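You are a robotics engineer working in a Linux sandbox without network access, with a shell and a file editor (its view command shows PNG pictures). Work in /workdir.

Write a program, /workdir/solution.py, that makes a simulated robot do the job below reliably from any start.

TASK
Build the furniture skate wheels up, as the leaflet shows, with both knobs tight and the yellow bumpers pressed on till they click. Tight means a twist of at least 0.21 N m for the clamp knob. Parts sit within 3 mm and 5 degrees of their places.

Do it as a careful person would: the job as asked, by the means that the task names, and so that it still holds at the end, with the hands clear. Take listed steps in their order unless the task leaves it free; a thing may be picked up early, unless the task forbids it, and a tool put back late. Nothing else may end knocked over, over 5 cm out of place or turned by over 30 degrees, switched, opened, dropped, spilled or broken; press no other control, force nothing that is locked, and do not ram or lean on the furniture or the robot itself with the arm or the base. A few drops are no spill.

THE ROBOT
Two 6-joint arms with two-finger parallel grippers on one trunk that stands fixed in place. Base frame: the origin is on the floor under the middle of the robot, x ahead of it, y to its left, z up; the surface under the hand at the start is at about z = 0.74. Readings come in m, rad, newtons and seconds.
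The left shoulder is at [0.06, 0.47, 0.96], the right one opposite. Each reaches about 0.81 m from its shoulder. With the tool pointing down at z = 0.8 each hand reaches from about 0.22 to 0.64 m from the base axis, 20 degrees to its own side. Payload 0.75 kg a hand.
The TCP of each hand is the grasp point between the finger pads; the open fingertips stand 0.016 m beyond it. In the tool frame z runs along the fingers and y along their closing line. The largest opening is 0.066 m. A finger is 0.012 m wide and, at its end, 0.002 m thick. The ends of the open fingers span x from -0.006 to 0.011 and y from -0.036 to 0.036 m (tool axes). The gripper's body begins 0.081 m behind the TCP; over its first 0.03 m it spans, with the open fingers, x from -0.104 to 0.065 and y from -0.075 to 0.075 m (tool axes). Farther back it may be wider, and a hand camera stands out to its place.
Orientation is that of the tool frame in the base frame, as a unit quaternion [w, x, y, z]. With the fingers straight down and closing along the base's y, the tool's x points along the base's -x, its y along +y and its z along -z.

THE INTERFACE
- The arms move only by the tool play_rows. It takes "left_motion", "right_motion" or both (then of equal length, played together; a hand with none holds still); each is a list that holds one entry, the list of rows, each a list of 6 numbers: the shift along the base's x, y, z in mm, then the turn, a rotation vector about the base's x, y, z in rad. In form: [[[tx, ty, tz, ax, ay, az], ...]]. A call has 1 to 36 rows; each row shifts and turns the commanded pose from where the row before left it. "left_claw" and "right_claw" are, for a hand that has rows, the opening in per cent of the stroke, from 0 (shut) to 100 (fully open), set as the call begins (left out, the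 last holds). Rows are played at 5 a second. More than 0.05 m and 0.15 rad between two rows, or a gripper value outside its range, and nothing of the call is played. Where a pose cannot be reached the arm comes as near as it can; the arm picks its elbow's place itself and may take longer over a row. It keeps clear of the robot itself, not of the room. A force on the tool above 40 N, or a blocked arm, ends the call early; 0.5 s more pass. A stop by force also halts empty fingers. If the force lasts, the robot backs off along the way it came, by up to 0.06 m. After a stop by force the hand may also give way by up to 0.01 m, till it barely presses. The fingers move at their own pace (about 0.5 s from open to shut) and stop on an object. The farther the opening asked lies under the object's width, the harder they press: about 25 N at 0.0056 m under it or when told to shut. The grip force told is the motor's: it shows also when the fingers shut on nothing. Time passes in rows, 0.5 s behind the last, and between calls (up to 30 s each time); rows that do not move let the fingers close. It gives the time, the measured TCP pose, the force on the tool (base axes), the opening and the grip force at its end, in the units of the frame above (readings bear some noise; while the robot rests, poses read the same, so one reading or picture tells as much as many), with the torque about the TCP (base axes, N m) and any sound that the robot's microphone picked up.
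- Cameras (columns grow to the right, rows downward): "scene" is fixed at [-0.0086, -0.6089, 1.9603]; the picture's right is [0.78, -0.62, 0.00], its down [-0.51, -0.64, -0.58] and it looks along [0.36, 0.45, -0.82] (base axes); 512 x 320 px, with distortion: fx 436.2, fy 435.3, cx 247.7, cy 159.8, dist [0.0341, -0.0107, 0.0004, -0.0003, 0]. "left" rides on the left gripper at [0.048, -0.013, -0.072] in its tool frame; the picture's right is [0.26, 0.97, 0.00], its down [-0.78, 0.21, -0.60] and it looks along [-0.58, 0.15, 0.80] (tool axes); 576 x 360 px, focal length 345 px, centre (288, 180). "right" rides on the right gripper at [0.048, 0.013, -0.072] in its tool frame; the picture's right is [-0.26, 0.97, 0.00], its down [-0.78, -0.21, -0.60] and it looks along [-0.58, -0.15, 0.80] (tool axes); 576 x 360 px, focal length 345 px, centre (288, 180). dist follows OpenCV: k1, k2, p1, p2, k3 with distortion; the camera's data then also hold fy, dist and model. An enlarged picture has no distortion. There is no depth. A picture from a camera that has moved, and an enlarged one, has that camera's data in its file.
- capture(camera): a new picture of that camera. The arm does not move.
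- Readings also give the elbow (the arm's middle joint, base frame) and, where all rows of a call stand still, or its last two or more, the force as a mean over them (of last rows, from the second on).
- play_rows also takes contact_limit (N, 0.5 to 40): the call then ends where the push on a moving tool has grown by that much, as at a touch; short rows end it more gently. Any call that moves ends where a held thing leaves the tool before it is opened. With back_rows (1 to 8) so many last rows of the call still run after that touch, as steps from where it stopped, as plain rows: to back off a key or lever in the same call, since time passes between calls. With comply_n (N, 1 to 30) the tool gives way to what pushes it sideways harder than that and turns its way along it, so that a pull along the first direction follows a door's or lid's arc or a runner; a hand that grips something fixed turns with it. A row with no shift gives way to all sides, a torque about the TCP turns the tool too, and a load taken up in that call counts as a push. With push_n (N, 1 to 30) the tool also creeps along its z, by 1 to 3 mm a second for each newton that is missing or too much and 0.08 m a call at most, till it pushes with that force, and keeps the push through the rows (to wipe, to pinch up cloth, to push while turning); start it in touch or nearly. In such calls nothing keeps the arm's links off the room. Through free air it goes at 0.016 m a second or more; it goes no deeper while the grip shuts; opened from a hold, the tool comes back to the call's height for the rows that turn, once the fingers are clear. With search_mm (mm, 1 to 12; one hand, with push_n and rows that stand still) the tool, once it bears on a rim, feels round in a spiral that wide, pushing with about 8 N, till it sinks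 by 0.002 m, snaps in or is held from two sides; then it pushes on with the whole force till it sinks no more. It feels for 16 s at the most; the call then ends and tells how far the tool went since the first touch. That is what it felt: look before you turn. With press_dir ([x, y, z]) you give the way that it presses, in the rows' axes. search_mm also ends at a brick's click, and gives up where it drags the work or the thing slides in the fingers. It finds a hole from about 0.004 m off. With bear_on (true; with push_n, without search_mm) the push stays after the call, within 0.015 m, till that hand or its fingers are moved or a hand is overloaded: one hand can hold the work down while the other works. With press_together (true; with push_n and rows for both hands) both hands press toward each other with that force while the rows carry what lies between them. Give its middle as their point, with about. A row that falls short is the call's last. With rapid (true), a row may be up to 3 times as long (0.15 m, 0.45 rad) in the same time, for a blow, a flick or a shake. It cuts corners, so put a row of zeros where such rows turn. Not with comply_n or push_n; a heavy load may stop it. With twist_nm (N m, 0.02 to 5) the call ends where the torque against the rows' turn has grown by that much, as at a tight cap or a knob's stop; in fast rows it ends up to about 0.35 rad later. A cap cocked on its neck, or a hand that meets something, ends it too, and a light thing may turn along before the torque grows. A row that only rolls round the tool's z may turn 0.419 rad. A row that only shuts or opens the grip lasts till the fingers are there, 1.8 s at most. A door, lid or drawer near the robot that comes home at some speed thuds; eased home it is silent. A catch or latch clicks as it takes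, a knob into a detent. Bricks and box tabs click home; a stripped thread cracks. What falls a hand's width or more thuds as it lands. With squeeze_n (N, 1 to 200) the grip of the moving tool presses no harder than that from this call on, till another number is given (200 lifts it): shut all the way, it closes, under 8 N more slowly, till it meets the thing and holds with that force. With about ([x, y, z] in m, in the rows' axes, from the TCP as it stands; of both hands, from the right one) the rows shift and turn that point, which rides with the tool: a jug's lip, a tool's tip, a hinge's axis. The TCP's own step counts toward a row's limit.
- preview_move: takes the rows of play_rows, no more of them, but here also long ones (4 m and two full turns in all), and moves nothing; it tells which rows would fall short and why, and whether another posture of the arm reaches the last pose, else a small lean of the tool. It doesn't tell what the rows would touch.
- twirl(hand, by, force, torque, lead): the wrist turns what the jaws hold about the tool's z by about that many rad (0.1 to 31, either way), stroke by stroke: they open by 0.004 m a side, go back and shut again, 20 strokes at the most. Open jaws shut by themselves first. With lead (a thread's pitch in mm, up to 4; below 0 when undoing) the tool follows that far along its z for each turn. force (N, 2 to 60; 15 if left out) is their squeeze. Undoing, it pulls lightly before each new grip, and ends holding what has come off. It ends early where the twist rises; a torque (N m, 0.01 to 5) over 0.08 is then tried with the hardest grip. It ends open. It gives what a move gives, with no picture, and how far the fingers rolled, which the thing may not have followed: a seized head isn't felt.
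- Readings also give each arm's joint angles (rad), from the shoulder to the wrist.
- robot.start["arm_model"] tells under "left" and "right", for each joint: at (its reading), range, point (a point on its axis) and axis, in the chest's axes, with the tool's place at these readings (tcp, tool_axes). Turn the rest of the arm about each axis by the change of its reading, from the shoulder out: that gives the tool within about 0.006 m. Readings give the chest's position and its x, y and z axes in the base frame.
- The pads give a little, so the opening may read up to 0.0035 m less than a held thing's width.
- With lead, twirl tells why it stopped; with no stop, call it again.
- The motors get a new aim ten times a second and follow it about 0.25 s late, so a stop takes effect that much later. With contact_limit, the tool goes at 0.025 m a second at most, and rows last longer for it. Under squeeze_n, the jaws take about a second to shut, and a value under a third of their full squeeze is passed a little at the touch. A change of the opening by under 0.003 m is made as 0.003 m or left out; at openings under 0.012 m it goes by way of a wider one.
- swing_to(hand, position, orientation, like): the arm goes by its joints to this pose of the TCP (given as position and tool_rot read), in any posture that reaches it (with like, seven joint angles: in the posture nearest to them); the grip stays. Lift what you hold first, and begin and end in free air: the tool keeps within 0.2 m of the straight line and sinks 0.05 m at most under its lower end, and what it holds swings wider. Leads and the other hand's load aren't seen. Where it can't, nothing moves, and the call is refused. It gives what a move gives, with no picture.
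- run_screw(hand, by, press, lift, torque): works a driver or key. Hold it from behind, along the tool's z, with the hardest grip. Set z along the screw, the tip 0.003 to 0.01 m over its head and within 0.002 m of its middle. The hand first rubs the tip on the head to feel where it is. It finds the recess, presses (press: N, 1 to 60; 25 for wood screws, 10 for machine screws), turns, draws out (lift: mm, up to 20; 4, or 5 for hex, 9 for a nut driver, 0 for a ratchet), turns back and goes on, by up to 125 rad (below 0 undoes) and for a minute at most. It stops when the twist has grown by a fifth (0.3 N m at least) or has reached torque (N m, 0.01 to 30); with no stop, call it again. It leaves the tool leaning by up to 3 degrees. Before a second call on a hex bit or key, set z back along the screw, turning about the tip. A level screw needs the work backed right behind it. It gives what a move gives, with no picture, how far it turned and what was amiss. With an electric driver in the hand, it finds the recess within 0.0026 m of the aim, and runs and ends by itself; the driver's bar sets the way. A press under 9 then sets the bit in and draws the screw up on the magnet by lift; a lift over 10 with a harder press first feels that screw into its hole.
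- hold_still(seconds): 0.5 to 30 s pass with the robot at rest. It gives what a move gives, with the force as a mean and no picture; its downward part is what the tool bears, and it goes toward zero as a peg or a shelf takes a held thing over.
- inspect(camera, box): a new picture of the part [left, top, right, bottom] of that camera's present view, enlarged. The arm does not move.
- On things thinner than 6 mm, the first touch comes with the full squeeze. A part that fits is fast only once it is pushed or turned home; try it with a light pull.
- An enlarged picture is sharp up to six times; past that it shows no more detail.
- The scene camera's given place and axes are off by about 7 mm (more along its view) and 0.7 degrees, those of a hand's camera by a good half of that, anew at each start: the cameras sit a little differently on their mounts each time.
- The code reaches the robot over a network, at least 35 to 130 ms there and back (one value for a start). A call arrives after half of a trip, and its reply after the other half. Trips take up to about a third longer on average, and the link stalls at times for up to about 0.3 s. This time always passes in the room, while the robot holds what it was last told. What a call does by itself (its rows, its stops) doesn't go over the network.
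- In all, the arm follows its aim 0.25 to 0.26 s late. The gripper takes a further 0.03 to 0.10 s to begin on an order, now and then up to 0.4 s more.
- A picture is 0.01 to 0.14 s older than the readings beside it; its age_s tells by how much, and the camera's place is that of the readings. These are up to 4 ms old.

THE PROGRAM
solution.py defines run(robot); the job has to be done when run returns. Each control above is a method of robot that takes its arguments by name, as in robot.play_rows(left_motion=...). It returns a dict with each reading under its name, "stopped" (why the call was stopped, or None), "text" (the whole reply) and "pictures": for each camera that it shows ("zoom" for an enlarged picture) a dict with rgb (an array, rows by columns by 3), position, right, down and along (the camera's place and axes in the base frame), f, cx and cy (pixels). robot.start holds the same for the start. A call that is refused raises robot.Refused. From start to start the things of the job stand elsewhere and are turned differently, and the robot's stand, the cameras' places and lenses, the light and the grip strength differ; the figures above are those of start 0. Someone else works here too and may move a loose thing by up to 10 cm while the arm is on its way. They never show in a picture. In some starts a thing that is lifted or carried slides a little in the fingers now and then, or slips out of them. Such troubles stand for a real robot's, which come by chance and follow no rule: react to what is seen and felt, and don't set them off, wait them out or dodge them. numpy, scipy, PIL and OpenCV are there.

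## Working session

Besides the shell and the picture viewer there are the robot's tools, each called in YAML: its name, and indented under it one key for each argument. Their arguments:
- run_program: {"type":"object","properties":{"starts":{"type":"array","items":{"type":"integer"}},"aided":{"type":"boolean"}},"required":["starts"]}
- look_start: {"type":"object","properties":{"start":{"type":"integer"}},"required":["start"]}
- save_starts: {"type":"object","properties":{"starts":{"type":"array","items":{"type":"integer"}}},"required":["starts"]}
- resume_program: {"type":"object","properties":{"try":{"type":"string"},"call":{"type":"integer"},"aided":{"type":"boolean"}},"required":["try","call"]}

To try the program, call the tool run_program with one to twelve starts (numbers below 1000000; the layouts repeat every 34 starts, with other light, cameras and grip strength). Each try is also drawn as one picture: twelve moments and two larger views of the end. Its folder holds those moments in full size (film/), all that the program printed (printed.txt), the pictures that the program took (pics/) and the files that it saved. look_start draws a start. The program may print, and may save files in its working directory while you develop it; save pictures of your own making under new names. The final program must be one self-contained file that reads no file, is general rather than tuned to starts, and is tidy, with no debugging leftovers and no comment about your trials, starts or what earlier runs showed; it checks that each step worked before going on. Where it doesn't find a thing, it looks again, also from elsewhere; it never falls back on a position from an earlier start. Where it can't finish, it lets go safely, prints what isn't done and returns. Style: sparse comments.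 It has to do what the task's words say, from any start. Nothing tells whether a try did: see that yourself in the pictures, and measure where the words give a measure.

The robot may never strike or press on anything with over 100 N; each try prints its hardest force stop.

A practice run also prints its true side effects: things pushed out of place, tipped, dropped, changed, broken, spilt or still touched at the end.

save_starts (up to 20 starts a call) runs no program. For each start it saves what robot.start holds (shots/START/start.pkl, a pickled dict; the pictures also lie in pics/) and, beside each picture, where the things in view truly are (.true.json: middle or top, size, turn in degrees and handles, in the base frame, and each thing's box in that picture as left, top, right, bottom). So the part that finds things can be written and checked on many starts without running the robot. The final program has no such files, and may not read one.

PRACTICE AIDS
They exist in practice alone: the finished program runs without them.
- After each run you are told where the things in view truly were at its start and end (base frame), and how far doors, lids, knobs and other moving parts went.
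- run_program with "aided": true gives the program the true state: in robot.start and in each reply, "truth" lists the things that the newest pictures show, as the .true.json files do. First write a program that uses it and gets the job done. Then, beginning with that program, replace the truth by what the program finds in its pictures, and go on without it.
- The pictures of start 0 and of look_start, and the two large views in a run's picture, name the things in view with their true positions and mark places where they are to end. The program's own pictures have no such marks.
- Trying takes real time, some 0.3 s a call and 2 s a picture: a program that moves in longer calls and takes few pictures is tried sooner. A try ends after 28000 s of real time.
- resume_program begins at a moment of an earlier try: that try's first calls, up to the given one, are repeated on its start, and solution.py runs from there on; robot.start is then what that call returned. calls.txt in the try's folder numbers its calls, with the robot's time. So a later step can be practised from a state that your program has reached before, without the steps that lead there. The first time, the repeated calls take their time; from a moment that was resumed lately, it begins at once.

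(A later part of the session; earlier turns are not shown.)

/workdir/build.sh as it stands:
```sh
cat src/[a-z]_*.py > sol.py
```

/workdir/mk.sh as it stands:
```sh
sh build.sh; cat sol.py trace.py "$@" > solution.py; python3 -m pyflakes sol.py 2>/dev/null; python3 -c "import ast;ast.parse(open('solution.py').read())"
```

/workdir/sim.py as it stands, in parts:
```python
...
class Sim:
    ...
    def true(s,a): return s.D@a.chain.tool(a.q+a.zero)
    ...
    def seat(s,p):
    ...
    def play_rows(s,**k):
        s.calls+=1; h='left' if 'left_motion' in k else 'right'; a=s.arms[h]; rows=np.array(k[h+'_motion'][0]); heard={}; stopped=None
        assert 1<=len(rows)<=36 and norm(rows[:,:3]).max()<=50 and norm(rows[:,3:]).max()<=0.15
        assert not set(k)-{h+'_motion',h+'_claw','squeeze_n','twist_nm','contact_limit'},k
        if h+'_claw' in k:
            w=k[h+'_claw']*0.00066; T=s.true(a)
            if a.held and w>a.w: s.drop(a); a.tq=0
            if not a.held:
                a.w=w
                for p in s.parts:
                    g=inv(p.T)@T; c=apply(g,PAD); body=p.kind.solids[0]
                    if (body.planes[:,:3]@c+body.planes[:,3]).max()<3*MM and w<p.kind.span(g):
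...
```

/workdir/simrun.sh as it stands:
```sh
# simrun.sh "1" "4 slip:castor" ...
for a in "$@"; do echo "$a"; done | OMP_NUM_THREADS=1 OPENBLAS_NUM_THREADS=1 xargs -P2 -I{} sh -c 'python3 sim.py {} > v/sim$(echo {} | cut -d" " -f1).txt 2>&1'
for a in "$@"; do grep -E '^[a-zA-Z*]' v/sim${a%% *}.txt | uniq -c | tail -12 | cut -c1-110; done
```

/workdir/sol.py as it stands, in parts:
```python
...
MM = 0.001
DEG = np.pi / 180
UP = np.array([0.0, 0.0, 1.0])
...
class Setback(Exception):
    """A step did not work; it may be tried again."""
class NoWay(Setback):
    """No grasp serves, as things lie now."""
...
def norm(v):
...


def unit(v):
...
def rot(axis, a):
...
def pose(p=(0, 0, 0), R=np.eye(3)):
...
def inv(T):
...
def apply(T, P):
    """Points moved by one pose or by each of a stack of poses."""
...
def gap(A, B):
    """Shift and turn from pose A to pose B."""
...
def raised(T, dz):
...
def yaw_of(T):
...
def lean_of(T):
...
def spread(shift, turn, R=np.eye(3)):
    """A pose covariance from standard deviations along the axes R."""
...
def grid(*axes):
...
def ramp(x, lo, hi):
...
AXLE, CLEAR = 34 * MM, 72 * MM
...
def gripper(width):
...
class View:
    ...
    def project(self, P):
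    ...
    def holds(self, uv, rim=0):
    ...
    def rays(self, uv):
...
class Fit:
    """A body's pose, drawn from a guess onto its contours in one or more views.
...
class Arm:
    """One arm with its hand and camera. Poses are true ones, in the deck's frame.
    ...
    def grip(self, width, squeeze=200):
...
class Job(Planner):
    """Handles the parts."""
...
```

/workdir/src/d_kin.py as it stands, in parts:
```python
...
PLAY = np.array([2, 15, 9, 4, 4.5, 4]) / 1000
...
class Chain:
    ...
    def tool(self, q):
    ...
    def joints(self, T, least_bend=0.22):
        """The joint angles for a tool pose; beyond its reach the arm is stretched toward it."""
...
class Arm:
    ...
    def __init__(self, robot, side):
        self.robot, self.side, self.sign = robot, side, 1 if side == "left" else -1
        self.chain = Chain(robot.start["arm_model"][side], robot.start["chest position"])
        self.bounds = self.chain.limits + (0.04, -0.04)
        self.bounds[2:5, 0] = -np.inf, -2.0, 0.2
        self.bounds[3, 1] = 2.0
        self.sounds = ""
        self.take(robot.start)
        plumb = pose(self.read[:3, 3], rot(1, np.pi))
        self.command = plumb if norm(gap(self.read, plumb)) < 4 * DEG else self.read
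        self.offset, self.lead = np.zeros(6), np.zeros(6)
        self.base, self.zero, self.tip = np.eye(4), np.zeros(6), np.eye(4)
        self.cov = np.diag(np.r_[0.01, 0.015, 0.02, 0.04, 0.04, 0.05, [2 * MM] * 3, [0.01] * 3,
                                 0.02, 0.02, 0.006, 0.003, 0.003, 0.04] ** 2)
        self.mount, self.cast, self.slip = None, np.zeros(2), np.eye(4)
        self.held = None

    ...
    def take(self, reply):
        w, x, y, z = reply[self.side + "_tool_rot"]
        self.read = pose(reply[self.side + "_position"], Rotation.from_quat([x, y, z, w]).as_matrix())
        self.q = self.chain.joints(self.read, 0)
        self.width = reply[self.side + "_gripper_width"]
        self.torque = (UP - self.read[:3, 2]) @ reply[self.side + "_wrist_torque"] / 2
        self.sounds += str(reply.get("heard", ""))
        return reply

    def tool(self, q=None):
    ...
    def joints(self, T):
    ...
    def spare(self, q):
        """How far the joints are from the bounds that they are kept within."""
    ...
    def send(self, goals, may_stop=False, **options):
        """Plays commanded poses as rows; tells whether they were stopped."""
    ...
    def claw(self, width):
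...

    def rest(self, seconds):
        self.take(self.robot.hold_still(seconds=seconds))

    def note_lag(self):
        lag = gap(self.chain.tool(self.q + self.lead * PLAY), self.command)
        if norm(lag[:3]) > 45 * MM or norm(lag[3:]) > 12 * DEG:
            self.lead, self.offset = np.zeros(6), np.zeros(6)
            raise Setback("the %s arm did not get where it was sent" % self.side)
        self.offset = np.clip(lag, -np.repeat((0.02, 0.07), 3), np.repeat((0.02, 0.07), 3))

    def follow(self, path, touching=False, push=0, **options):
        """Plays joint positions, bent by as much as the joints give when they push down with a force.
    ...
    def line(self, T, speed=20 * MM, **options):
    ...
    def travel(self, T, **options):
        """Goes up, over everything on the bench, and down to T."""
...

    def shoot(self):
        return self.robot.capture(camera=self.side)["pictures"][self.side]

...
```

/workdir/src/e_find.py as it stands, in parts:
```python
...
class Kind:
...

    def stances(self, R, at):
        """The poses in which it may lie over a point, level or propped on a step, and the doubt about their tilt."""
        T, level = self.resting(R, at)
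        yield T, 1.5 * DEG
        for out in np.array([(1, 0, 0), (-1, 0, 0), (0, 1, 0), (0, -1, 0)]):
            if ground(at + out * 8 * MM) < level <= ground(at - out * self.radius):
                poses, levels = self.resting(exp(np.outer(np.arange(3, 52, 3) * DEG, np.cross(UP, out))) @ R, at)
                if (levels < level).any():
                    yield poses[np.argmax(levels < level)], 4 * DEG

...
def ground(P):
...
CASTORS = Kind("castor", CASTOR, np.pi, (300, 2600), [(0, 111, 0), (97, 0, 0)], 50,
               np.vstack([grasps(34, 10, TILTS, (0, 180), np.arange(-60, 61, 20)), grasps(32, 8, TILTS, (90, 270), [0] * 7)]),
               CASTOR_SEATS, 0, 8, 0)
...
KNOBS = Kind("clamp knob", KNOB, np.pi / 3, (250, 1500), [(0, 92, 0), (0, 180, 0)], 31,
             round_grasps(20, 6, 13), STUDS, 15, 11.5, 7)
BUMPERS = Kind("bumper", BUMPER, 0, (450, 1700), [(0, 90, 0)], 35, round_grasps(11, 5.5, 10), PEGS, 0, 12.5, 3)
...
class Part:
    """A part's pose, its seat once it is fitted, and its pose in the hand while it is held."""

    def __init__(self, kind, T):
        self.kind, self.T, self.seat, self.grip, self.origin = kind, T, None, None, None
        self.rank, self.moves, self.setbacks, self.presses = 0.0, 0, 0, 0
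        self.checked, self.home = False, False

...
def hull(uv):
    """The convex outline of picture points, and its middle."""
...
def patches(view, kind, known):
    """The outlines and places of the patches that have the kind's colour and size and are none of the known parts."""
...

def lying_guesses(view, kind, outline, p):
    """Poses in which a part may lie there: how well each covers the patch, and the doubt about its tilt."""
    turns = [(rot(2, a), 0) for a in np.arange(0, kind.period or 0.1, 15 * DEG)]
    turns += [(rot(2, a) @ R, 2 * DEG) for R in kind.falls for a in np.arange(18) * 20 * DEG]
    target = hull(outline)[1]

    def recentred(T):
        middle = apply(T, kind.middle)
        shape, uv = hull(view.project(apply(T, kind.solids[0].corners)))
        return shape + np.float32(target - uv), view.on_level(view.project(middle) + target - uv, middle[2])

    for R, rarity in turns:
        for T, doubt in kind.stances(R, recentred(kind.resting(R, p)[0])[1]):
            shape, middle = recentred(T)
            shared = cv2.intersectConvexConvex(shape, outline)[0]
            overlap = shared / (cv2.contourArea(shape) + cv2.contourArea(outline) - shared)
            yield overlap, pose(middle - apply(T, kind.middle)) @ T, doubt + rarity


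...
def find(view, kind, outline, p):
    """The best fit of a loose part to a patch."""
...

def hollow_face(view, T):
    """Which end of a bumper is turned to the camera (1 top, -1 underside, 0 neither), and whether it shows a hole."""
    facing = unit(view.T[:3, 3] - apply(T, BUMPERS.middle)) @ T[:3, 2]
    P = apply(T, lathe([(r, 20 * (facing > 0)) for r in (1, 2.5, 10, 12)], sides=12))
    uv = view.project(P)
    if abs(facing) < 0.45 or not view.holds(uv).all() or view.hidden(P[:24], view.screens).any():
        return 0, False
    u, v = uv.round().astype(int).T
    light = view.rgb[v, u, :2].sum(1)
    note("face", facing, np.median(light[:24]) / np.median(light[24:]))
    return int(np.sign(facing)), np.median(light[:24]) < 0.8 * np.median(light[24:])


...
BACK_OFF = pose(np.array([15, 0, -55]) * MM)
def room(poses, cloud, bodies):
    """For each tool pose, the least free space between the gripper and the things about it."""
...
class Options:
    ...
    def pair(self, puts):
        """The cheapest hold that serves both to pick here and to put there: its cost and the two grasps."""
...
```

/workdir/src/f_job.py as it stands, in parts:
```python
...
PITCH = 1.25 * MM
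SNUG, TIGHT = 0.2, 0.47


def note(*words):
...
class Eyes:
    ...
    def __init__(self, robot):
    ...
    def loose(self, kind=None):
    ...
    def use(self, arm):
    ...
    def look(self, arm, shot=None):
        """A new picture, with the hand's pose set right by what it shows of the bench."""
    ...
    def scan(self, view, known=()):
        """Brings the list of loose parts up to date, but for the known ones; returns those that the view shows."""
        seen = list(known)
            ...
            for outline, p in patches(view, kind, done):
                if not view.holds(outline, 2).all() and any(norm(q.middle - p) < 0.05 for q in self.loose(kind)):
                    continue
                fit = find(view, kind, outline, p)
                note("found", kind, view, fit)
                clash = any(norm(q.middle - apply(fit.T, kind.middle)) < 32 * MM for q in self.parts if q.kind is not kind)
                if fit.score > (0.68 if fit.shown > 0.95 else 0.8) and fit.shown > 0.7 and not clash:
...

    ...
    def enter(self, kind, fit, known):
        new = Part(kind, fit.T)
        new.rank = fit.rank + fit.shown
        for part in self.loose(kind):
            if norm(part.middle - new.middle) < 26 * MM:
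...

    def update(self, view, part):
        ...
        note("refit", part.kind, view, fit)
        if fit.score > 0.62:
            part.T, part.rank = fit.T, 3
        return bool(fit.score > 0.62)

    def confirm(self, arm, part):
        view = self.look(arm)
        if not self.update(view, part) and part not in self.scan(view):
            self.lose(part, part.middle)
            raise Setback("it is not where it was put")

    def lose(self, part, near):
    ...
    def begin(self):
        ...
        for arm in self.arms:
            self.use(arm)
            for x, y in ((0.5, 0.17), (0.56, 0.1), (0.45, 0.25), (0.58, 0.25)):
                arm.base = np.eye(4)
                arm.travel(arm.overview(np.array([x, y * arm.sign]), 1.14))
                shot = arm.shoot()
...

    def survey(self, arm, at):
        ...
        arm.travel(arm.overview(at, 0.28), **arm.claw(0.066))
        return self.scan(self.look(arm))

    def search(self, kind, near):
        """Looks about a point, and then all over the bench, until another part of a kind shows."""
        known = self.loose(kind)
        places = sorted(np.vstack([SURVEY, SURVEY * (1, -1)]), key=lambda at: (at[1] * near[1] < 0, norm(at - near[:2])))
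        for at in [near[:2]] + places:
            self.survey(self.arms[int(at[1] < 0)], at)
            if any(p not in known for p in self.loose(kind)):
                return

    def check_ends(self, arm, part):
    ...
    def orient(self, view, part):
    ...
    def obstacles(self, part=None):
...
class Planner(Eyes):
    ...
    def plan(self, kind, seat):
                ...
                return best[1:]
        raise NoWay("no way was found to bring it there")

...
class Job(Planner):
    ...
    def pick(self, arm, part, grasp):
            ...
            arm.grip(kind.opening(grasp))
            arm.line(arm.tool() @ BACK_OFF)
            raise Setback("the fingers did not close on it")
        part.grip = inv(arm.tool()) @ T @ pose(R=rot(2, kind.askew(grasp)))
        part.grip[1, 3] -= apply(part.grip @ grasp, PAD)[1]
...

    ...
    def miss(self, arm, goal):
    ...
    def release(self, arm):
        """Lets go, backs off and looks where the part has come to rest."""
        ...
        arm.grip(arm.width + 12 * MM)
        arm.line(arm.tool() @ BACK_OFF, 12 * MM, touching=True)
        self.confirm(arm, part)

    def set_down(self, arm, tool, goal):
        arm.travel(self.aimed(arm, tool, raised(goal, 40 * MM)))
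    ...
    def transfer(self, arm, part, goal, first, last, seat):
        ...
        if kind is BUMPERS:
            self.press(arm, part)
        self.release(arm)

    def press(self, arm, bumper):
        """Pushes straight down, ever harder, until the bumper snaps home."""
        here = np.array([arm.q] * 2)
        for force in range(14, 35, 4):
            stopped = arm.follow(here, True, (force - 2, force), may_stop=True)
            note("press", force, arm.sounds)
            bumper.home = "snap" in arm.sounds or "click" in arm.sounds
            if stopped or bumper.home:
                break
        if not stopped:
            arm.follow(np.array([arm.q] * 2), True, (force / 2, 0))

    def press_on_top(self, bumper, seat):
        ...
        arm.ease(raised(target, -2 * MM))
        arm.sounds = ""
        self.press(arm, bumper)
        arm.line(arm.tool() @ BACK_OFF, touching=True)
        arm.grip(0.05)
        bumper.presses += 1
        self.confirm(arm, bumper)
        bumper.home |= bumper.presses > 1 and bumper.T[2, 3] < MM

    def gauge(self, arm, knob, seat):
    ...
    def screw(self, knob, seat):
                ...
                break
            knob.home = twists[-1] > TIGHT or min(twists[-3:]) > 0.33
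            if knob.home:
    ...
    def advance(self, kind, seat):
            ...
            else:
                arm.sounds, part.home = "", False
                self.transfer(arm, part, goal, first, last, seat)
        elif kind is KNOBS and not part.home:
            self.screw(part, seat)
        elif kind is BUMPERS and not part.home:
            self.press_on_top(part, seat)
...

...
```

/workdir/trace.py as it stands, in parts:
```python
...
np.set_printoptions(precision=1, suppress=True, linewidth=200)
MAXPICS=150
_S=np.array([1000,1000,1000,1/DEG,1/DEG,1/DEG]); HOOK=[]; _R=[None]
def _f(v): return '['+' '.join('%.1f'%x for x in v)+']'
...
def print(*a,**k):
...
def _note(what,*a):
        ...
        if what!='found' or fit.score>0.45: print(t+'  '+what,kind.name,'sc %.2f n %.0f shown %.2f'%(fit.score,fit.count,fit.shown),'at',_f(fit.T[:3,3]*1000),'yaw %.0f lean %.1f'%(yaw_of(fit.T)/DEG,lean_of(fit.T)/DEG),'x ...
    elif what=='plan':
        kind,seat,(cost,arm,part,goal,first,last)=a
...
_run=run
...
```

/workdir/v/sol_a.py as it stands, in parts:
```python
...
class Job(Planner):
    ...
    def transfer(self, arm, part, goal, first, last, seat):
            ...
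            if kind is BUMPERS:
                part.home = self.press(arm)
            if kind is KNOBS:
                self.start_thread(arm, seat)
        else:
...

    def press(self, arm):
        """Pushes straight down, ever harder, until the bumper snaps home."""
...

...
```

```bash
cd /workdir; sed -n '/^108 .*PLAN/,/^14[0-9] .*PLAN/p' runs/016_start0/trace.txt | grep -v ' step ' | cut -c1-190 | head -24;  sed -n '/^ 19 .*PLAN/,/^ 3[0-9] .*PLAN/p' runs/016_start3/trace.txt | grep -v ' step ' | cut -c1-190 | head -24; sed -n '/^534 .*PLAN/,/^549 .*PLAN/p' runs/016_start4/trace.txt | grep -v ' step ' | cut -c1-190 | head -24
```

```text
108 155.6 PLAN castor [-64.0 85.0 0.0] left cost 0.4 from [-15.0 235.1 -20.4]  lean 15 q [-32  38  87  11  43 140] -> lean 15 q [-48  47  65  12  58 126]
110 158.0 look left share 0.84 n 173 x [0.0 -0.2 0.9 0.1 -0.1 -0.0] sd [0.6 0.4 0.4 0.2 0.2 0.1]
110 158.0   refit castor sc 0.97 n 192 shown 1.00 at [-15.3 234.9 -20.2] yaw 0 lean 0.3 x [-0.1 -0.1 0.3 0.1 0.3 0.0]
110 158.0   found clamp knob sc 0.57 n 51 shown 1.00 at [-26.3 234.3 -2.8] yaw -0 lean 94.3 x [-3.0 -2.0 0.7 -0.3 2.2 -20.1]
110 158.0   found bumper sc 0.87 n 42 shown 1.00 at [-146.9 222.9 -21.1] yaw -2 lean 0.2 x [-3.6 0.3 -0.1 -0.1 -0.2 -1.8]
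112 161.1   eased miss [0.9 0.4 -1.2 0.2 0.4 0.3] F [1.1, -0.3, 4.0] M [0.19, 0.19, 0.03] w 65.7 tq 0.01
113 162.6   width 0.049
114 ! stopped in row 4 (left hand): the held thing left the tool; the comman []
castor: stopped in row 4 (left hand): the held thing left the tool; the commanded pose is now the measured one
117 167.4 look left share 0.83 n 443 x [0.3 -0.1 0.3 0.1 0.1 -0.1] sd [0.5 0.4 0.3 0.1 0.1 0.0]
117 167.4   found castor sc 0.96 n 129 shown 1.00 at [-15.0 230.2 -20.4] yaw 0 lean 0.5 x [0.1 -0.2 0.6 0.5 -0.0 0.2]
117 167.4   found clamp knob sc 0.64 n 19 shown 0.61 at [45.3 -63.8 18.3] yaw 33 lean 83.3 x [-1.3 -2.1 -0.5 8.4 -4.8 -11.3]
117 167.4   found bumper sc 1.00 n 33 shown 1.00 at [-147.0 223.1 -20.9] yaw 0 lean 0.2 x [-0.4 0.1 0.1 -0.1 -0.1 0.4]
117 167.4 PLAN castor [-64.0 85.0 0.0] left cost 0.4 from [-15.0 230.2 -20.4]  lean 15 q [-33  39  86  12  44 140] -> lean 15 q [-48  47  65  12  58 126]
119 169.9 look left share 0.97 n 152 x [0.4 -0.2 0.3 0.1 0.0 -0.0] sd [0.7 0.5 0.6 0.2 0.2 0.1]
119 169.9   refit castor sc 0.96 n 203 shown 1.00 at [-15.1 230.1 -20.1] yaw 0 lean 0.2 x [-0.1 0.1 0.3 -0.3 0.1 0.0]
119 169.9   found bumper sc 0.83 n 42 shown 1.00 at [-146.8 222.9 -21.1] yaw -7 lean 0.2 x [-4.2 0.3 -0.1 -0.1 -0.1 -6.6]
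121 172.7   eased miss [0.6 0.3 -0.9 0.6 -0.1 -0.2] F [0.2, -0.6, 3.6] M [0.24, 0.19, 0.0] w 65.7 tq -0.03
122 174.2   width 0.049
125 177.8 look left share 0.90 n 133 x [-0.0 -0.2 0.0 0.1 0.0 0.1] sd [0.6 0.6 0.4 0.2 0.2 0.1]
125 177.8   held castor sc 0.82 n 165 shown 1.00 at [-62.4 84.7 44.1] yaw -1 lean 0.8 x [0.5 0.0 -0.9 0.4 0.1 -0.1]
128 181.2 look left share 0.95 n 93 x [-0.3 -0.4 0.1 0.0 0.0 -0.0] sd [0.5 0.5 0.4 0.2 0.2 0.1]
128 181.2   held castor sc 0.85 n 170 shown 1.00 at [-63.1 86.3 19.9] yaw 0 lean 0.1 x [-0.0 -0.0 -0.1 -0.0 -0.1 0.1]
128 181.2   part off [-0.9 -1.3 0.1 -0.1 0.0 -0.3]
 19  37.9 PLAN castor [64.0 -85.0 0.0] right cost 2.2 from [-14.9 -235.0 -20.6]  lean 40 q [ 37  41  93 -66  24 -90] -> lean 44 q [  40   63   44  -26   31 -118]
 21  40.8 look right share 0.99 n 91 x [-1.0 0.2 -0.4 0.0 0.2 0.3] sd [1.1 0.6 1.0 0.5 0.4 0.2]
 21  40.8   refit castor sc 0.33 n 57 shown 1.00 at [-12.1 -231.9 -21.0] yaw 1 lean 0.9 x [3.3 3.0 0.0 0.3 0.8 0.9]
 21  40.8   found castor sc 1.00 n 174 shown 1.00 at [-1.0 -231.7 -20.7] yaw 1 lean 0.3 x [-1.2 -0.1 0.3 0.3 0.0 0.9]
castor: it lies otherwise than it seemed
 22  42.7 PLAN castor [64.0 -85.0 0.0] right cost 2.2 from [-1.0 -231.7 -20.7]  lean 40 q [ 36  42  89 -61  24 -96] -> lean 44 q [  40   63   44  -26   31 -118]
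 24  44.3 look right share 0.90 n 74 x [-0.2 -0.1 -0.2 -0.0 -0.0 0.1] sd [1.1 0.8 1.2 0.5 0.4 0.2]
 24  44.3   refit castor sc 0.10 n 18 shown 1.00 at [-1.6 -233.0 -20.6] yaw -0 lean 0.3 x [-0.5 -1.2 0.1 -0.2 0.2 -1.4]
 24  44.3   gone castor [-0.  -0.2  0. ]
castor: it is no longer where it was
 27  47.7 look right share 0.87 n 362 x [-0.5 0.2 -0.3 -0.2 -0.1 -0.0] sd [0.6 0.4 0.3 0.1 0.1 0.1]
 27  47.7   found castor sc 0.98 n 115 shown 1.00 at [63.9 -216.6 -20.7] yaw 0 lean 0.3 x [-1.1 -0.1 0.3 -0.1 0.3 0.4]
 27  47.7   found bumper sc 1.00 n 42 shown 1.00 at [-135.9 -324.1 -21.0] yaw 1 lean 0.1 x [-0.2 0.1 0.0 0.1 -0.0 1.4]
 27  47.7 PLAN castor [64.0 -85.0 0.0] right cost 2.1 from [63.9 -216.6 -20.7]  lean 40 q [  34   53   67  -45   31 -117] -> lean 44 q [  40   63   45  -26   31 -118]
 29  50.0 look right share 0.91 n 175 x [-0.3 -0.0 -1.3 0.1 -0.2 -0.1] sd [0.4 0.6 0.7 0.3 0.2 0.1]
 29  50.0   refit castor sc 0.99 n 174 shown 1.00 at [63.9 -216.9 -19.7] yaw 1 lean 0.4 x [0.0 -0.3 0.9 0.1 0.1 0.2]
 33  54.5   eased miss [0.9 -0.5 1.5 0.1 0.1 0.2] F [-10.7, -7.7, 4.0] M [0.14, -0.16, 0.22] w 66.0 tq 0.15
 34  56.0   width 0.0486
 37  59.8 look right share 0.78 n 157 x [0.2 -0.1 -0.1 -0.1 -0.3 0.1] sd [0.3 0.2 0.2 0.1 0.2 0.1]
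 37  59.8   held castor sc 0.82 n 172 shown 1.00 at [62.7 -83.3 40.6] yaw 0 lean 4.5 x [0.4 0.0 0.2 4.7 -0.2 0.2]
 40  63.3 look right share 0.78 n 180 x [0.1 -0.3 -0.2 0.0 -0.2 0.1] sd [0.2 0.2 0.2 0.1 0.1 0.0]
 40  63.3   held castor sc 0.83 n 174 shown 1.00 at [65.5 -85.5 21.7] yaw -0 lean 0.4 x [0.0 0.0 -0.0 -0.2 0.0 -0.0]
 40  63.3   part off [-1.5 0.5 -1.7 0.4 0.0 0.2]
 49  72.4 look right share 0.80 n 284 x [-0.2 0.1 -0.2 -0.0 -0.1 0.0] sd [0.2 0.2 0.2 0.1 0.1 0.0]
534 943.1 PLAN bumper [-87.0 137.0 0.0] left cost 0.3 from [-136.8 282.1 -20.4]  lean 15 q [ -32   27  114  -21   28 -119] -> lean 15 q [ -42   44   74  -15   51 -120]
536 946.1 look left share 0.97 n 75 x [-0.3 -0.1 -0.1 -0.1 0.0 0.1] sd [0.7 1.2 1.2 0.4 0.4 0.1]
536 946.1   refit bumper sc 1.00 n 61 shown 1.00 at [-136.8 282.3 -20.1] yaw 2 lean 0.3 x [0.0 0.2 0.3 -0.0 -0.1 0.1]
536 946.1   face 0.9875112796408277 1.0068337
539 949.8   eased miss [0.6 0.4 0.8 0.1 0.4 0.1] F [3.3, -2.2, 2.6] M [0.1, 0.23, -0.13] w 53.3 tq -0.10
540 950.9   width 0.0
bumper: the fingers did not close on it
543 955.2 PLAN bumper [-87.0 137.0 0.0] left cost 0.3 from [-136.8 282.3 -20.1]  lean 15 q [ -33   26  114  -20   28 -120] -> lean 15 q [ -42   44   74  -15   51 -121]
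545 956.9 look left share 1.00 n 72 x [-0.3 -0.3 -0.3 -0.2 0.0 0.1] sd [0.7 1.2 1.2 0.4 0.5 0.1]
545 956.9   refit bumper sc 0.00 n 0 shown 1.00 at [-136.8 282.3 -21.0] yaw 2 lean 0.0 x [0.0 0.0 0.0 0.0 0.0 0.0]
545 956.9   gone bumper [-0.1  0.3 -0. ]
bumper: it is no longer where it was
549 968.2 look left share 0.86 n 313 x [0.5 0.3 -0.7 -0.1 0.1 0.1] sd [0.7 0.9 0.4 0.2 0.2 0.0]
549 968.2   found clamp knob sc 0.64 n 30 shown 1.00 at [-68.1 111.6 7.5] yaw 53 lean 15.4 x [5.7 3.5 1.8 15.3 -1.8 7.5]
549 968.2   found clamp knob sc 0.68 n 28 shown 1.00 at [-34.7 91.5 3.1] yaw 5 lean 11.1 x [-3.0 1.2 -2.2 -9.9 -5.2 5.0]
549 968.2   found bumper sc 1.00 n 33 shown 1.00 at [-85.9 242.7 -20.9] yaw 3 lean 0.3 x [0.0 0.1 0.1 0.2 0.2 3.0]
549 968.2 PLAN bumper [-87.0 137.0 0.0] left cost 0.3 from [-85.9 242.7 -20.9]  lean 15 q [ -32   37   95  -19   41 -109] -> lean 15 q [ -41   47   69  -17   57 -105]
```

```bash
cd /workdir; cp -r src src_old2; python3 - <<'E'
import re
def sub(f,a,b,n=1):
    s=open(f).read(); assert s.count(a)==n,(f,a,s.count(a)); open(f,'w').write(s.replace(a,b))
K='src/d_kin.py'; F='src/e_find.py'; J='src/f_job.py'
sub(K,'''        lag = gap(self.chain.tool(self.q + self.lead * PLAY), self.command)
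        if norm(lag[:3]) > 45 * MM or norm(lag[3:]) > 12 * DEG:
            self.lead, self.offset = np.zeros(6), np.zeros(6)
            raise Setback("the %s arm did not get where it was sent" % self.side)
        self.offset = np.clip(lag, -np.repeat((0.02, 0.07), 3), np.repeat((0.02, 0.07), 3))
''','''        due = self.chain.tool(self.q + self.lead * PLAY)
        self.offset = gap(due, self.command)
        if norm(self.offset[:3]) > 45 * MM or norm(self.offset[3:]) > 12 * DEG:
            self.command, self.offset = due, np.zeros(6)
            raise Setback("the %s arm did not get where it was sent" % self.side)
''')
sub(K,'''    def rest(self, seconds):''','''    def push(self, force):
        return self.send([self.command] * 6, True, push_n=force, press_dir=[0, 0, -1])

    def rest(self, seconds):''')
sub(K,'''    def shoot(self):''','''    def viewpoints(self, p):
        """Poses within reach from which the camera looks at p, and the directions it looks from."""
        slant, bearing, roll = grid((10, 25, 40, 50), np.arange(0, 360, 30), np.arange(0, 360, 30)).T * DEG
        cameras = pose(p, rot(2, bearing) @ rot(1, np.pi - slant) @ rot(2, roll)) @ pose(UP * -0.21)
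        poses = cameras @ inv(self.mount)
        fine = (self.spare(self.joints(poses)) > 0.05) & (apply(poses, gripper(0.066))[..., 2].min(1) > CLEAR - 5 * MM)
        return poses[fine], -cameras[fine, :3, 2]

    def shoot(self):''')
sub(J,'''        here = np.array([arm.q] * 2)
        for force in range(14, 35, 4):
            stopped = arm.follow(here, True, (force - 2, force), may_stop=True)
            note("press", force, arm.sounds)
            bumper.home = "snap" in arm.sounds or "click" in arm.sounds
            if stopped or bumper.home:
                break
        if not stopped:
            arm.follow(np.array([arm.q] * 2), True, (force / 2, 0))
''','''        for force in 12, 18, 24, 30:
            if arm.clicked or arm.push(force):
                break
            note("press", force, arm.clicked)
        arm.push(2)
''')
sub(J,'def press(self, arm, bumper):','def press(self, arm):')
sub(J,'''            self.press(arm, part)
        self.release(arm)
''','''            self.press(arm)
        self.release(arm)
''')
sub(J,'''        arm.sounds = ""
        self.press(arm, bumper)
''','''        self.press(arm)
''')
sub(J,'''        self.use(arm)
        arm.travel(raised(target, 40 * MM), **arm.claw(0))
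''','''        self.use(arm)
        arm.clicked = False
        arm.travel(raised(target, 40 * MM), **arm.claw(0))
''')
sub(J,'''        bumper.presses += 1
        self.confirm(arm, bumper)
        bumper.home |= bumper.presses > 1 and bumper.T[2, 3] < MM
''','''        bumper.home = arm.clicked
        self.confirm(arm, bumper)
        if not bumper.home:
            raise Setback("it does not click")
''')
sub(J,'''                arm.sounds, part.home = "", False
''','''                arm.clicked = False
''')
sub(J,'''        arm.line(arm.tool() @ BACK_OFF, 12 * MM, touching=True)
        self.confirm(arm, part)
''','''        arm.line(arm.tool() @ BACK_OFF, 12 * MM, touching=True)
        part.home = part.kind is BUMPERS and arm.clicked
        self.confirm(arm, part)
''')
sub(K,'        self.sounds = ""\n','        self.clicked = False\n')
sub(K,'''        self.sounds += str(reply.get("heard", ""))
''','''        self.clicked |= any(sound in str(reply.get("heard")) for sound in ("snap", "click"))
''')
sub(F,'self.rank, self.moves, self.setbacks, self.presses = 0.0, 0, 0, 0','self.rank, self.moves, self.setbacks = 0.0, 0, 0')

# ---- multi-view study
sub(F,'''def lying_guesses(view, kind, outline, p):''','''def overlap(shape, outline):
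    shared = cv2.intersectConvexConvex(shape, outline)[0]
    return shared / (cv2.contourArea(shape) + cv2.contourArea(outline) - shared)


def silhouette(view, kind, T):
    return hull(view.project(apply(T, kind.solids[0].corners)))


def lying_guesses(view, kind, outline, p):''')
sub(F,'shape, uv = hull(view.project(apply(T, kind.solids[0].corners)))','shape, uv = silhouette(view, kind, T)')
sub(F,'''            shared = cv2.intersectConvexConvex(shape, outline)[0]
            overlap = shared / (cv2.contourArea(shape) + cv2.contourArea(outline) - shared)
            yield overlap, pose''','''            yield overlap(shape, outline), pose''')
sub(F,'''def hollow_face(view, T):''','''def crossing(sightings, near):
    """The point that the sight lines through the middles of some patches pass closest."""
    A, b = 1e-3 * np.eye(3), 1e-3 * near
    for view, outline in sightings:
        d = unit(view.rays(hull(outline)[1]))
        across = np.eye(3) - np.outer(d, d)
        A, b = A + across, b + across @ view.T[:3, 3]
    return np.linalg.solve(A, b)


def find_anyhow(sightings, kind, middle):
    """The best fit of a part to its patches in several views, whichever way it is turned."""
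    views, turn = [view for view, _ in sightings], np.arange(0, 360, 15)
    angles = grid(turn[:12], turn[:12] - 90, turn if kind is CASTORS else turn[:12] - 90)
    a, b, c = (angles if kind.period == np.pi else grid(turn, turn[:13], [0])).T * DEG
    R = rot(2, a) @ rot(1, b) @ rot(0, c)
    guesses = pose(middle - R @ kind.middle, R)
    guesses = guesses[kind.afloat(guesses) > -8 * MM]
    cover = [sum(overlap(silhouette(view, kind, T)[0], outline) for view, outline in sightings) for T in guesses]
    fits, tried = [], []
    for T in guesses[np.argsort(np.negative(cover) + 2 * kind.afloat(guesses))]:
        if all(norm(kind.miss(T, other)[3:]) > 10 * DEG for other in tried):
            tried.append(T)
            fit = Fit(views, kind.solids, T, spread(5 * MM, 12 * DEG), middle, (10, 6, 4, 3, 2))
            afloat = kind.afloat(fit.T)
            fit.score, fit.shown = fit.share * (fit.count > 20), 1.0
            fit.rank = fit.score - 0.3 * ramp(afloat, -2 * MM, -8 * MM) - 0.05 * ramp(afloat, 2 * MM, 30 * MM)
            fits.append(fit)
            if len(fits) == 30:
                break
    return max(fits, key=lambda f: f.rank, default=None)


def hollow_face(view, T):''')
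sub(F,'''    def stances(self, R, at):''','''    def afloat(self, T):
        """How high its lowest point is over the deck, the board or the table."""
        P = apply(T, self.skin)
        return (P[..., 2] - ground(P)).min(-1)

    def stances(self, R, at):''')
sub(J,'''                if not view.holds(outline, 2).all() and any(norm(q.middle - p) < 0.05 for q in self.loose(kind)):
                    continue
''','''                if not view.holds(outline, 2).all() and any(norm(q.middle - p) < 0.05 for q in self.loose(kind)):
                    continue
                if any(q.rank >= SURE and overlap(silhouette(view, kind, q.T)[0], outline) > 0.85 for q in self.loose(kind)):
                    continue
''')
sub(J,'part.T, part.rank = fit.T, 3','part.T, part.rank = fit.T, SURE')
sub(J,'SNUG, TIGHT = 0.2, 0.47\n','SNUG, TIGHT = 0.2, 0.47\nSURE = 3\n')
sub(J,'''        return self.scan(self.look(arm))

    def search''','''        view = self.look(arm)
        self.scan(view)
        return view

    def search''')
sub(J,'''        known = self.loose(kind)
        places''','''        known, studied = [p for p in self.parts if p.kind is kind], []
        places''')
sub(J,'''            self.survey(self.arms[int(at[1] < 0)], at)
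            if any(p not in known for p in self.loose(kind)):
                return
''','''            arm = self.arms[int(at[1] < 0)]
            view = self.survey(arm, at)
            known = [p for p in known if p in self.parts]
            leads = [(find(view, kind, outline, p).score, p) for outline, p in patches(view, kind, known)]
            for score, p in sorted(leads, key=lambda lead: -lead[0]):
                if score > 0.5 * (kind is KNOBS) - 0.01 and all(norm(p - q) > 25 * MM for q in studied):
                    studied.append(p)
                    if self.study(arm, kind, p, known):
                        return
            if any(p not in known for p in self.loose(kind)):
                return

    def study(self, arm, kind, p, known):
        """Looks at a patch from several sides; tells whether it is a part, lying in whatever way."""
        poses, sides = arm.viewpoints(p)
        sightings, cost = [], -sides[:, 2]
        for _ in range(5 if len(poses) else 0):
            k = np.argmin(cost + 0.05 * abs(arm.joints(poses) - arm.q).sum(1))
            cost = cost + 2 * ramp(norm(sides - sides[k]), 0.7, 0)
            if room(poses[k, None], gripper(0.066), self.obstacles()) < 0:
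                continue
            arm.travel(poses[k])
            view = self.look(arm)
            off = [(norm(hull(outline)[1] - view.project(p)), outline) for outline, _ in patches(view, kind, known)]
            off, outline = min(off, key=lambda pair: pair[0], default=(np.inf, None))
            if off < 70:
                sightings.append((view, outline))
                p = crossing(sightings, p)
            if len(sightings) == 3:
                break
        fit = find_anyhow(sightings, kind, p) if len(sightings) > 1 else None
        note("studied", kind, sightings, fit)
        if not fit or fit.rank < 0.65:
            return False
        part = self.enter(kind, fit, known)
        part.T, part.rank, part.checked = fit.T, SURE, False
        if kind is BUMPERS:
            for view, _ in sightings:
                self.orient(view, part)
        return True
''')
sub(J,'''        raise NoWay("no way''','''        if loose:
            doubted = min(loose, key=lambda p: norm(p.middle - seat[:3, 3]))
            self.lose(doubted, doubted.middle)
        raise NoWay("no way''')
sub(J,'''            arm.line(arm.tool() @ BACK_OFF)
            raise Setback("the fingers''','''            arm.line(arm.tool() @ BACK_OFF)
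            self.lose(part, part.middle)
            raise Setback("the fingers''')
T='trace.py'
sub(T,"    elif what=='plan':","""    elif what=='studied':
        kind,ss,fit=a; tr=[l[2] for l in _R[0].log if l[0]=='capture'][-1].get('truth',[])
        print(t+'STUDY',kind.name,len(ss),*(['rank %.2f n %.0f'%(fit.rank,fit.count),'at',_f(fit.T[:3,3]*1000),'yaw %.0f lean %.1f'%(yaw_of(fit.T)/DEG,lean_of(fit.T)/DEG),'afloat %.1f'%(kind.afloat(fit.T)*1000)] if fit else []),[(x['centre'],x['tilt']) for x in tr if x['name'].endswith(kind.name) and (x['tilt']>2 or x['centre'][2]>0.8)])
    elif what=='plan':""")
sub(T,'MAXPICS=150','MAXPICS=260')
E
grep -n "sounds\|presses" src/*.py; sed -n '/def lose/,/def begin/p' src/f_job.py
```

```text
    def lose(self, part, near):
        self.parts, self.lost = [p for p in self.parts if p is not part], near

    def begin(self):
```

```bash
cd /workdir; cat > ed.py <<'E'
K='src/d_kin.py'; F='src/e_find.py'; J='src/f_job.py'; C='src/c_vision.py'; A='src/a_base.py'; B='src/b_models.py'
def sub(f,a,b,n=1):
    s=open(f).read(); assert s.count(a)==n,(f,a,s.count(a)); open(f,'w').write(s.replace(a,b))
E
python3 - <<'E'
from ed import *
sub(K,'        self.clicked = False\n','        self.clicks = []\n')
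sub(K,'''        self.clicked |= any(sound in str(reply.get("heard")) for sound in ("snap", "click"))
''','''        if any(sound in str(reply.get("heard")) for sound in ("snap", "click")):
            self.clicks.append(self.tool()[:2, 3])
''')
sub(J,'''    def press(self, arm):''','''    def clicked(self, seat):
        return any(norm(at - seat[:2, 3]) < 60 * MM for arm in self.arms for at in arm.clicks)

    def press(self, arm, seat):''')
sub(J,'self.press(arm)','self.press(arm, seat)',2)
sub(J,'if arm.clicked or arm.push(force):','if self.clicked(seat) or arm.push(force):')
sub(J,'note("press", force, arm.clicked)','note("press", force, "snap" * self.clicked(seat))')
sub(J,'''        arm.clicked = False
        arm.travel''','''        arm.travel''')
sub(J,'''        bumper.home = arm.clicked
        self.confirm(arm, bumper)
        if not bumper.home:''','''        self.confirm(arm, bumper)
        if not self.clicked(seat):''')
sub(J,'''                arm.clicked = False
''','')
sub(J,'''        part.home = part.kind is BUMPERS and arm.clicked
''','')
sub(J,'elif kind is BUMPERS and not part.home:','elif kind is BUMPERS and not self.clicked(seat):')
sub(J,'''        if fit.score > 0.62:
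            part.T, part.rank = fit.T, SURE
        return bool(fit.score > 0.62)''','''        there = bool(fit.score > 0.62)
        part.T, part.rank = (fit.T, SURE) if there else (part.T, 0)
        return there''')
sub(J,'''        part = self.enter(kind, fit, known)
        part.T, part.rank, part.checked = fit.T, SURE, False
''','''        part = Part(kind, fit.T, SURE)
        self.parts = [q for q in self.parts if q.kind is not kind or q in known or norm(q.middle - p) > 45 * MM] + [part]
''')
sub(J,'''        new = Part(kind, fit.T)
        new.rank = fit.rank + fit.shown
''','''        new = Part(kind, fit.T, fit.rank + fit.shown)
''')
sub(F,'def __init__(self, kind, T):','def __init__(self, kind, T, rank=0.0):')
sub(F,'self.rank, self.moves, self.setbacks = 0.0, 0, 0','self.rank, self.moves, self.setbacks = rank, 0, 0')
sub(F,'self.checked, self.home = False, False','self.checked, self.tight = False, False')
sub(F,"fit.score, fit.shown = fit.share * (fit.count > 20), 1.0\n            fit.rank = fit.score -","fit.rank = fit.share * (fit.count > 20) -")
s=open(J).read().replace('knob.home','knob.tight').replace('part.home','part.tight'); open(J,'w').write(s)
# stand-in: push_n
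sub('sim.py',"'twist_nm','contact_limit'},k","'twist_nm','contact_limit','push_n','press_dir'},k\n        if k.get('push_n',0)>15:\n            for p in s.parts:\n                if p.kind is BUMPERS and not p.home and norm((p.T[:3,3]-s.true(a)[:3,3])[:2])<0.03: p.home=True; p.depth=0; heard=dict(heard='snap')")
E
grep -n "home" src/*.py; sh mk.sh; time sh simrun.sh "5 slip:castor slip:keeper_bar slip:clamp_knob slip:bumper" "11 slip:castor slip:castor"; grep -h STUDY v/sim5.txt v/sim11.txt
```

```text
src/f_job.py:461:        """Pushes straight down, ever harder, until the bumper snaps home."""
      1 ** slip
      1 castor: it left the tool
      1 ** slip
      1 keeper bar: it left the tool
      1 ** slip
      1 clamp knob: it left the tool
      1 ** slip
      1 bumper: it left the tool
      1 The skate is built.
      1 calls 562 pics 83 time 885 cpu 57
      1 RESULT 5 ++++++++++++ calls 557
      1 ** slip
      1 castor: it left the tool
      1 ** slip
      1 castor: it left the tool
      1 The skate is built.
      1 calls 663 pics 77 time 929 cpu 62
      1 RESULT 11 ++++++++++++ calls 660
 31  47.6 STUDY castor 3 rank 0.99 n 423 at [-15.6 -235.0 -21.0] yaw 0 lean 0.1 afloat -0.1 []
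121 154.4 STUDY keeper bar 3 rank 0.93 n 457 at [127.4 303.3 -21.3] yaw -176 lean 0.6 afloat -0.3 []
185 259.6 STUDY clamp knob 3 rank 0.84 n 172 at [-23.6 -412.7 -20.7] yaw -73 lean 0.3 afloat 0.2 []
471 760.6 STUDY bumper 3 rank 1.00 n 143 at [-50.1 334.9 -21.1] yaw 30 lean 1.1 afloat -0.4 []
 35  49.0 STUDY castor 3 rank 1.00 n 406 at [-15.3 -235.2 -21.2] yaw 0 lean 0.1 afloat -0.3 []
 51  70.4 STUDY castor 3 rank 1.00 n 406 at [-15.0 -234.8 -21.2] yaw 0 lean 0.1 afloat -0.3 []
real	1m3.670s
user	1m49.744s
sys	0m9.811s
```

```bash
cd /workdir; cat > exp.py <<'E'

def experiment(robot):
    rng=np.random.default_rng(int(abs(robot.start['pictures']['scene']['position'][0])*1e6)); armed=[False]; had=[]
    send,travel,transfer=Arm.send,Arm.travel,Job.transfer
    def my_transfer(s,arm,part,goal,first,last,seat):
        armed[0]=goal is seat and not any(seat is h for h in had); armed[1:]=[seat]
        try: transfer(s,arm,part,goal,first,last,seat)
        finally: armed[0]=False
    def my_travel(s,T,**k):
        if not(armed[0] and s.held): return travel(s,T,**k)
        armed[0]=False; had.append(armed[1])
        def cut(goals,*a,**o):
            del s.send
            n=max(1,int(round(rng.uniform(0.3,0.95)*len(goals))))
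            send(s,goals[:n],True); send(s,(goals[n:n+2] or [s.command]),True,**s.claw(s.width+12*MM)); s.rest(0.5); s.grip(0)
            print('%3d DROP'%(len(robot.log)-1),s.held.kind.name,_f(s.tool()[:3,3]*1000))
            raise Setback('dropped')
        s.send=cut; travel(s,T,**k)
    def my_screw(s,knob,seat): knob.tight=True
    Job.transfer,Arm.travel,Job.screw=my_transfer,my_travel,my_screw
    def fit_all(s,kind,f=Job.fit_all):
        try: f(s,kind)
        except Setback as why: print('GAVE UP',why); s.lost=None
    Job.fit_all=fit_all
    _run(robot)
E
sh mk.sh exp.py; timeout 500 sh simrun.sh "9"
```

```text
      1 Traceback (most recent call last):
      1 KeyError: 'scene'
      1 calls 1 pics 0 time 0 cpu 1
      1 RESULT 9 cccckkbbbbcc calls 0
```

```bash
cd /workdir; sed -i "s/robot.start\['pictures'\]\['scene'\]\['position'\]\[0\]/robot.start['left_position'][0]/" exp.py; sh mk.sh exp.py; timeout 500 sh simrun.sh "9"; grep -c STUDY v/sim9.txt
```

```text
      4 castor: dropped
      2 keeper bar: dropped
      2 clamp knob: dropped
      4 bumper: dropped
      1 The skate is built.
      1 calls 493 pics 116 time 686 cpu 114
      1 RESULT 9 ++++++++++cc calls 468
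12
```

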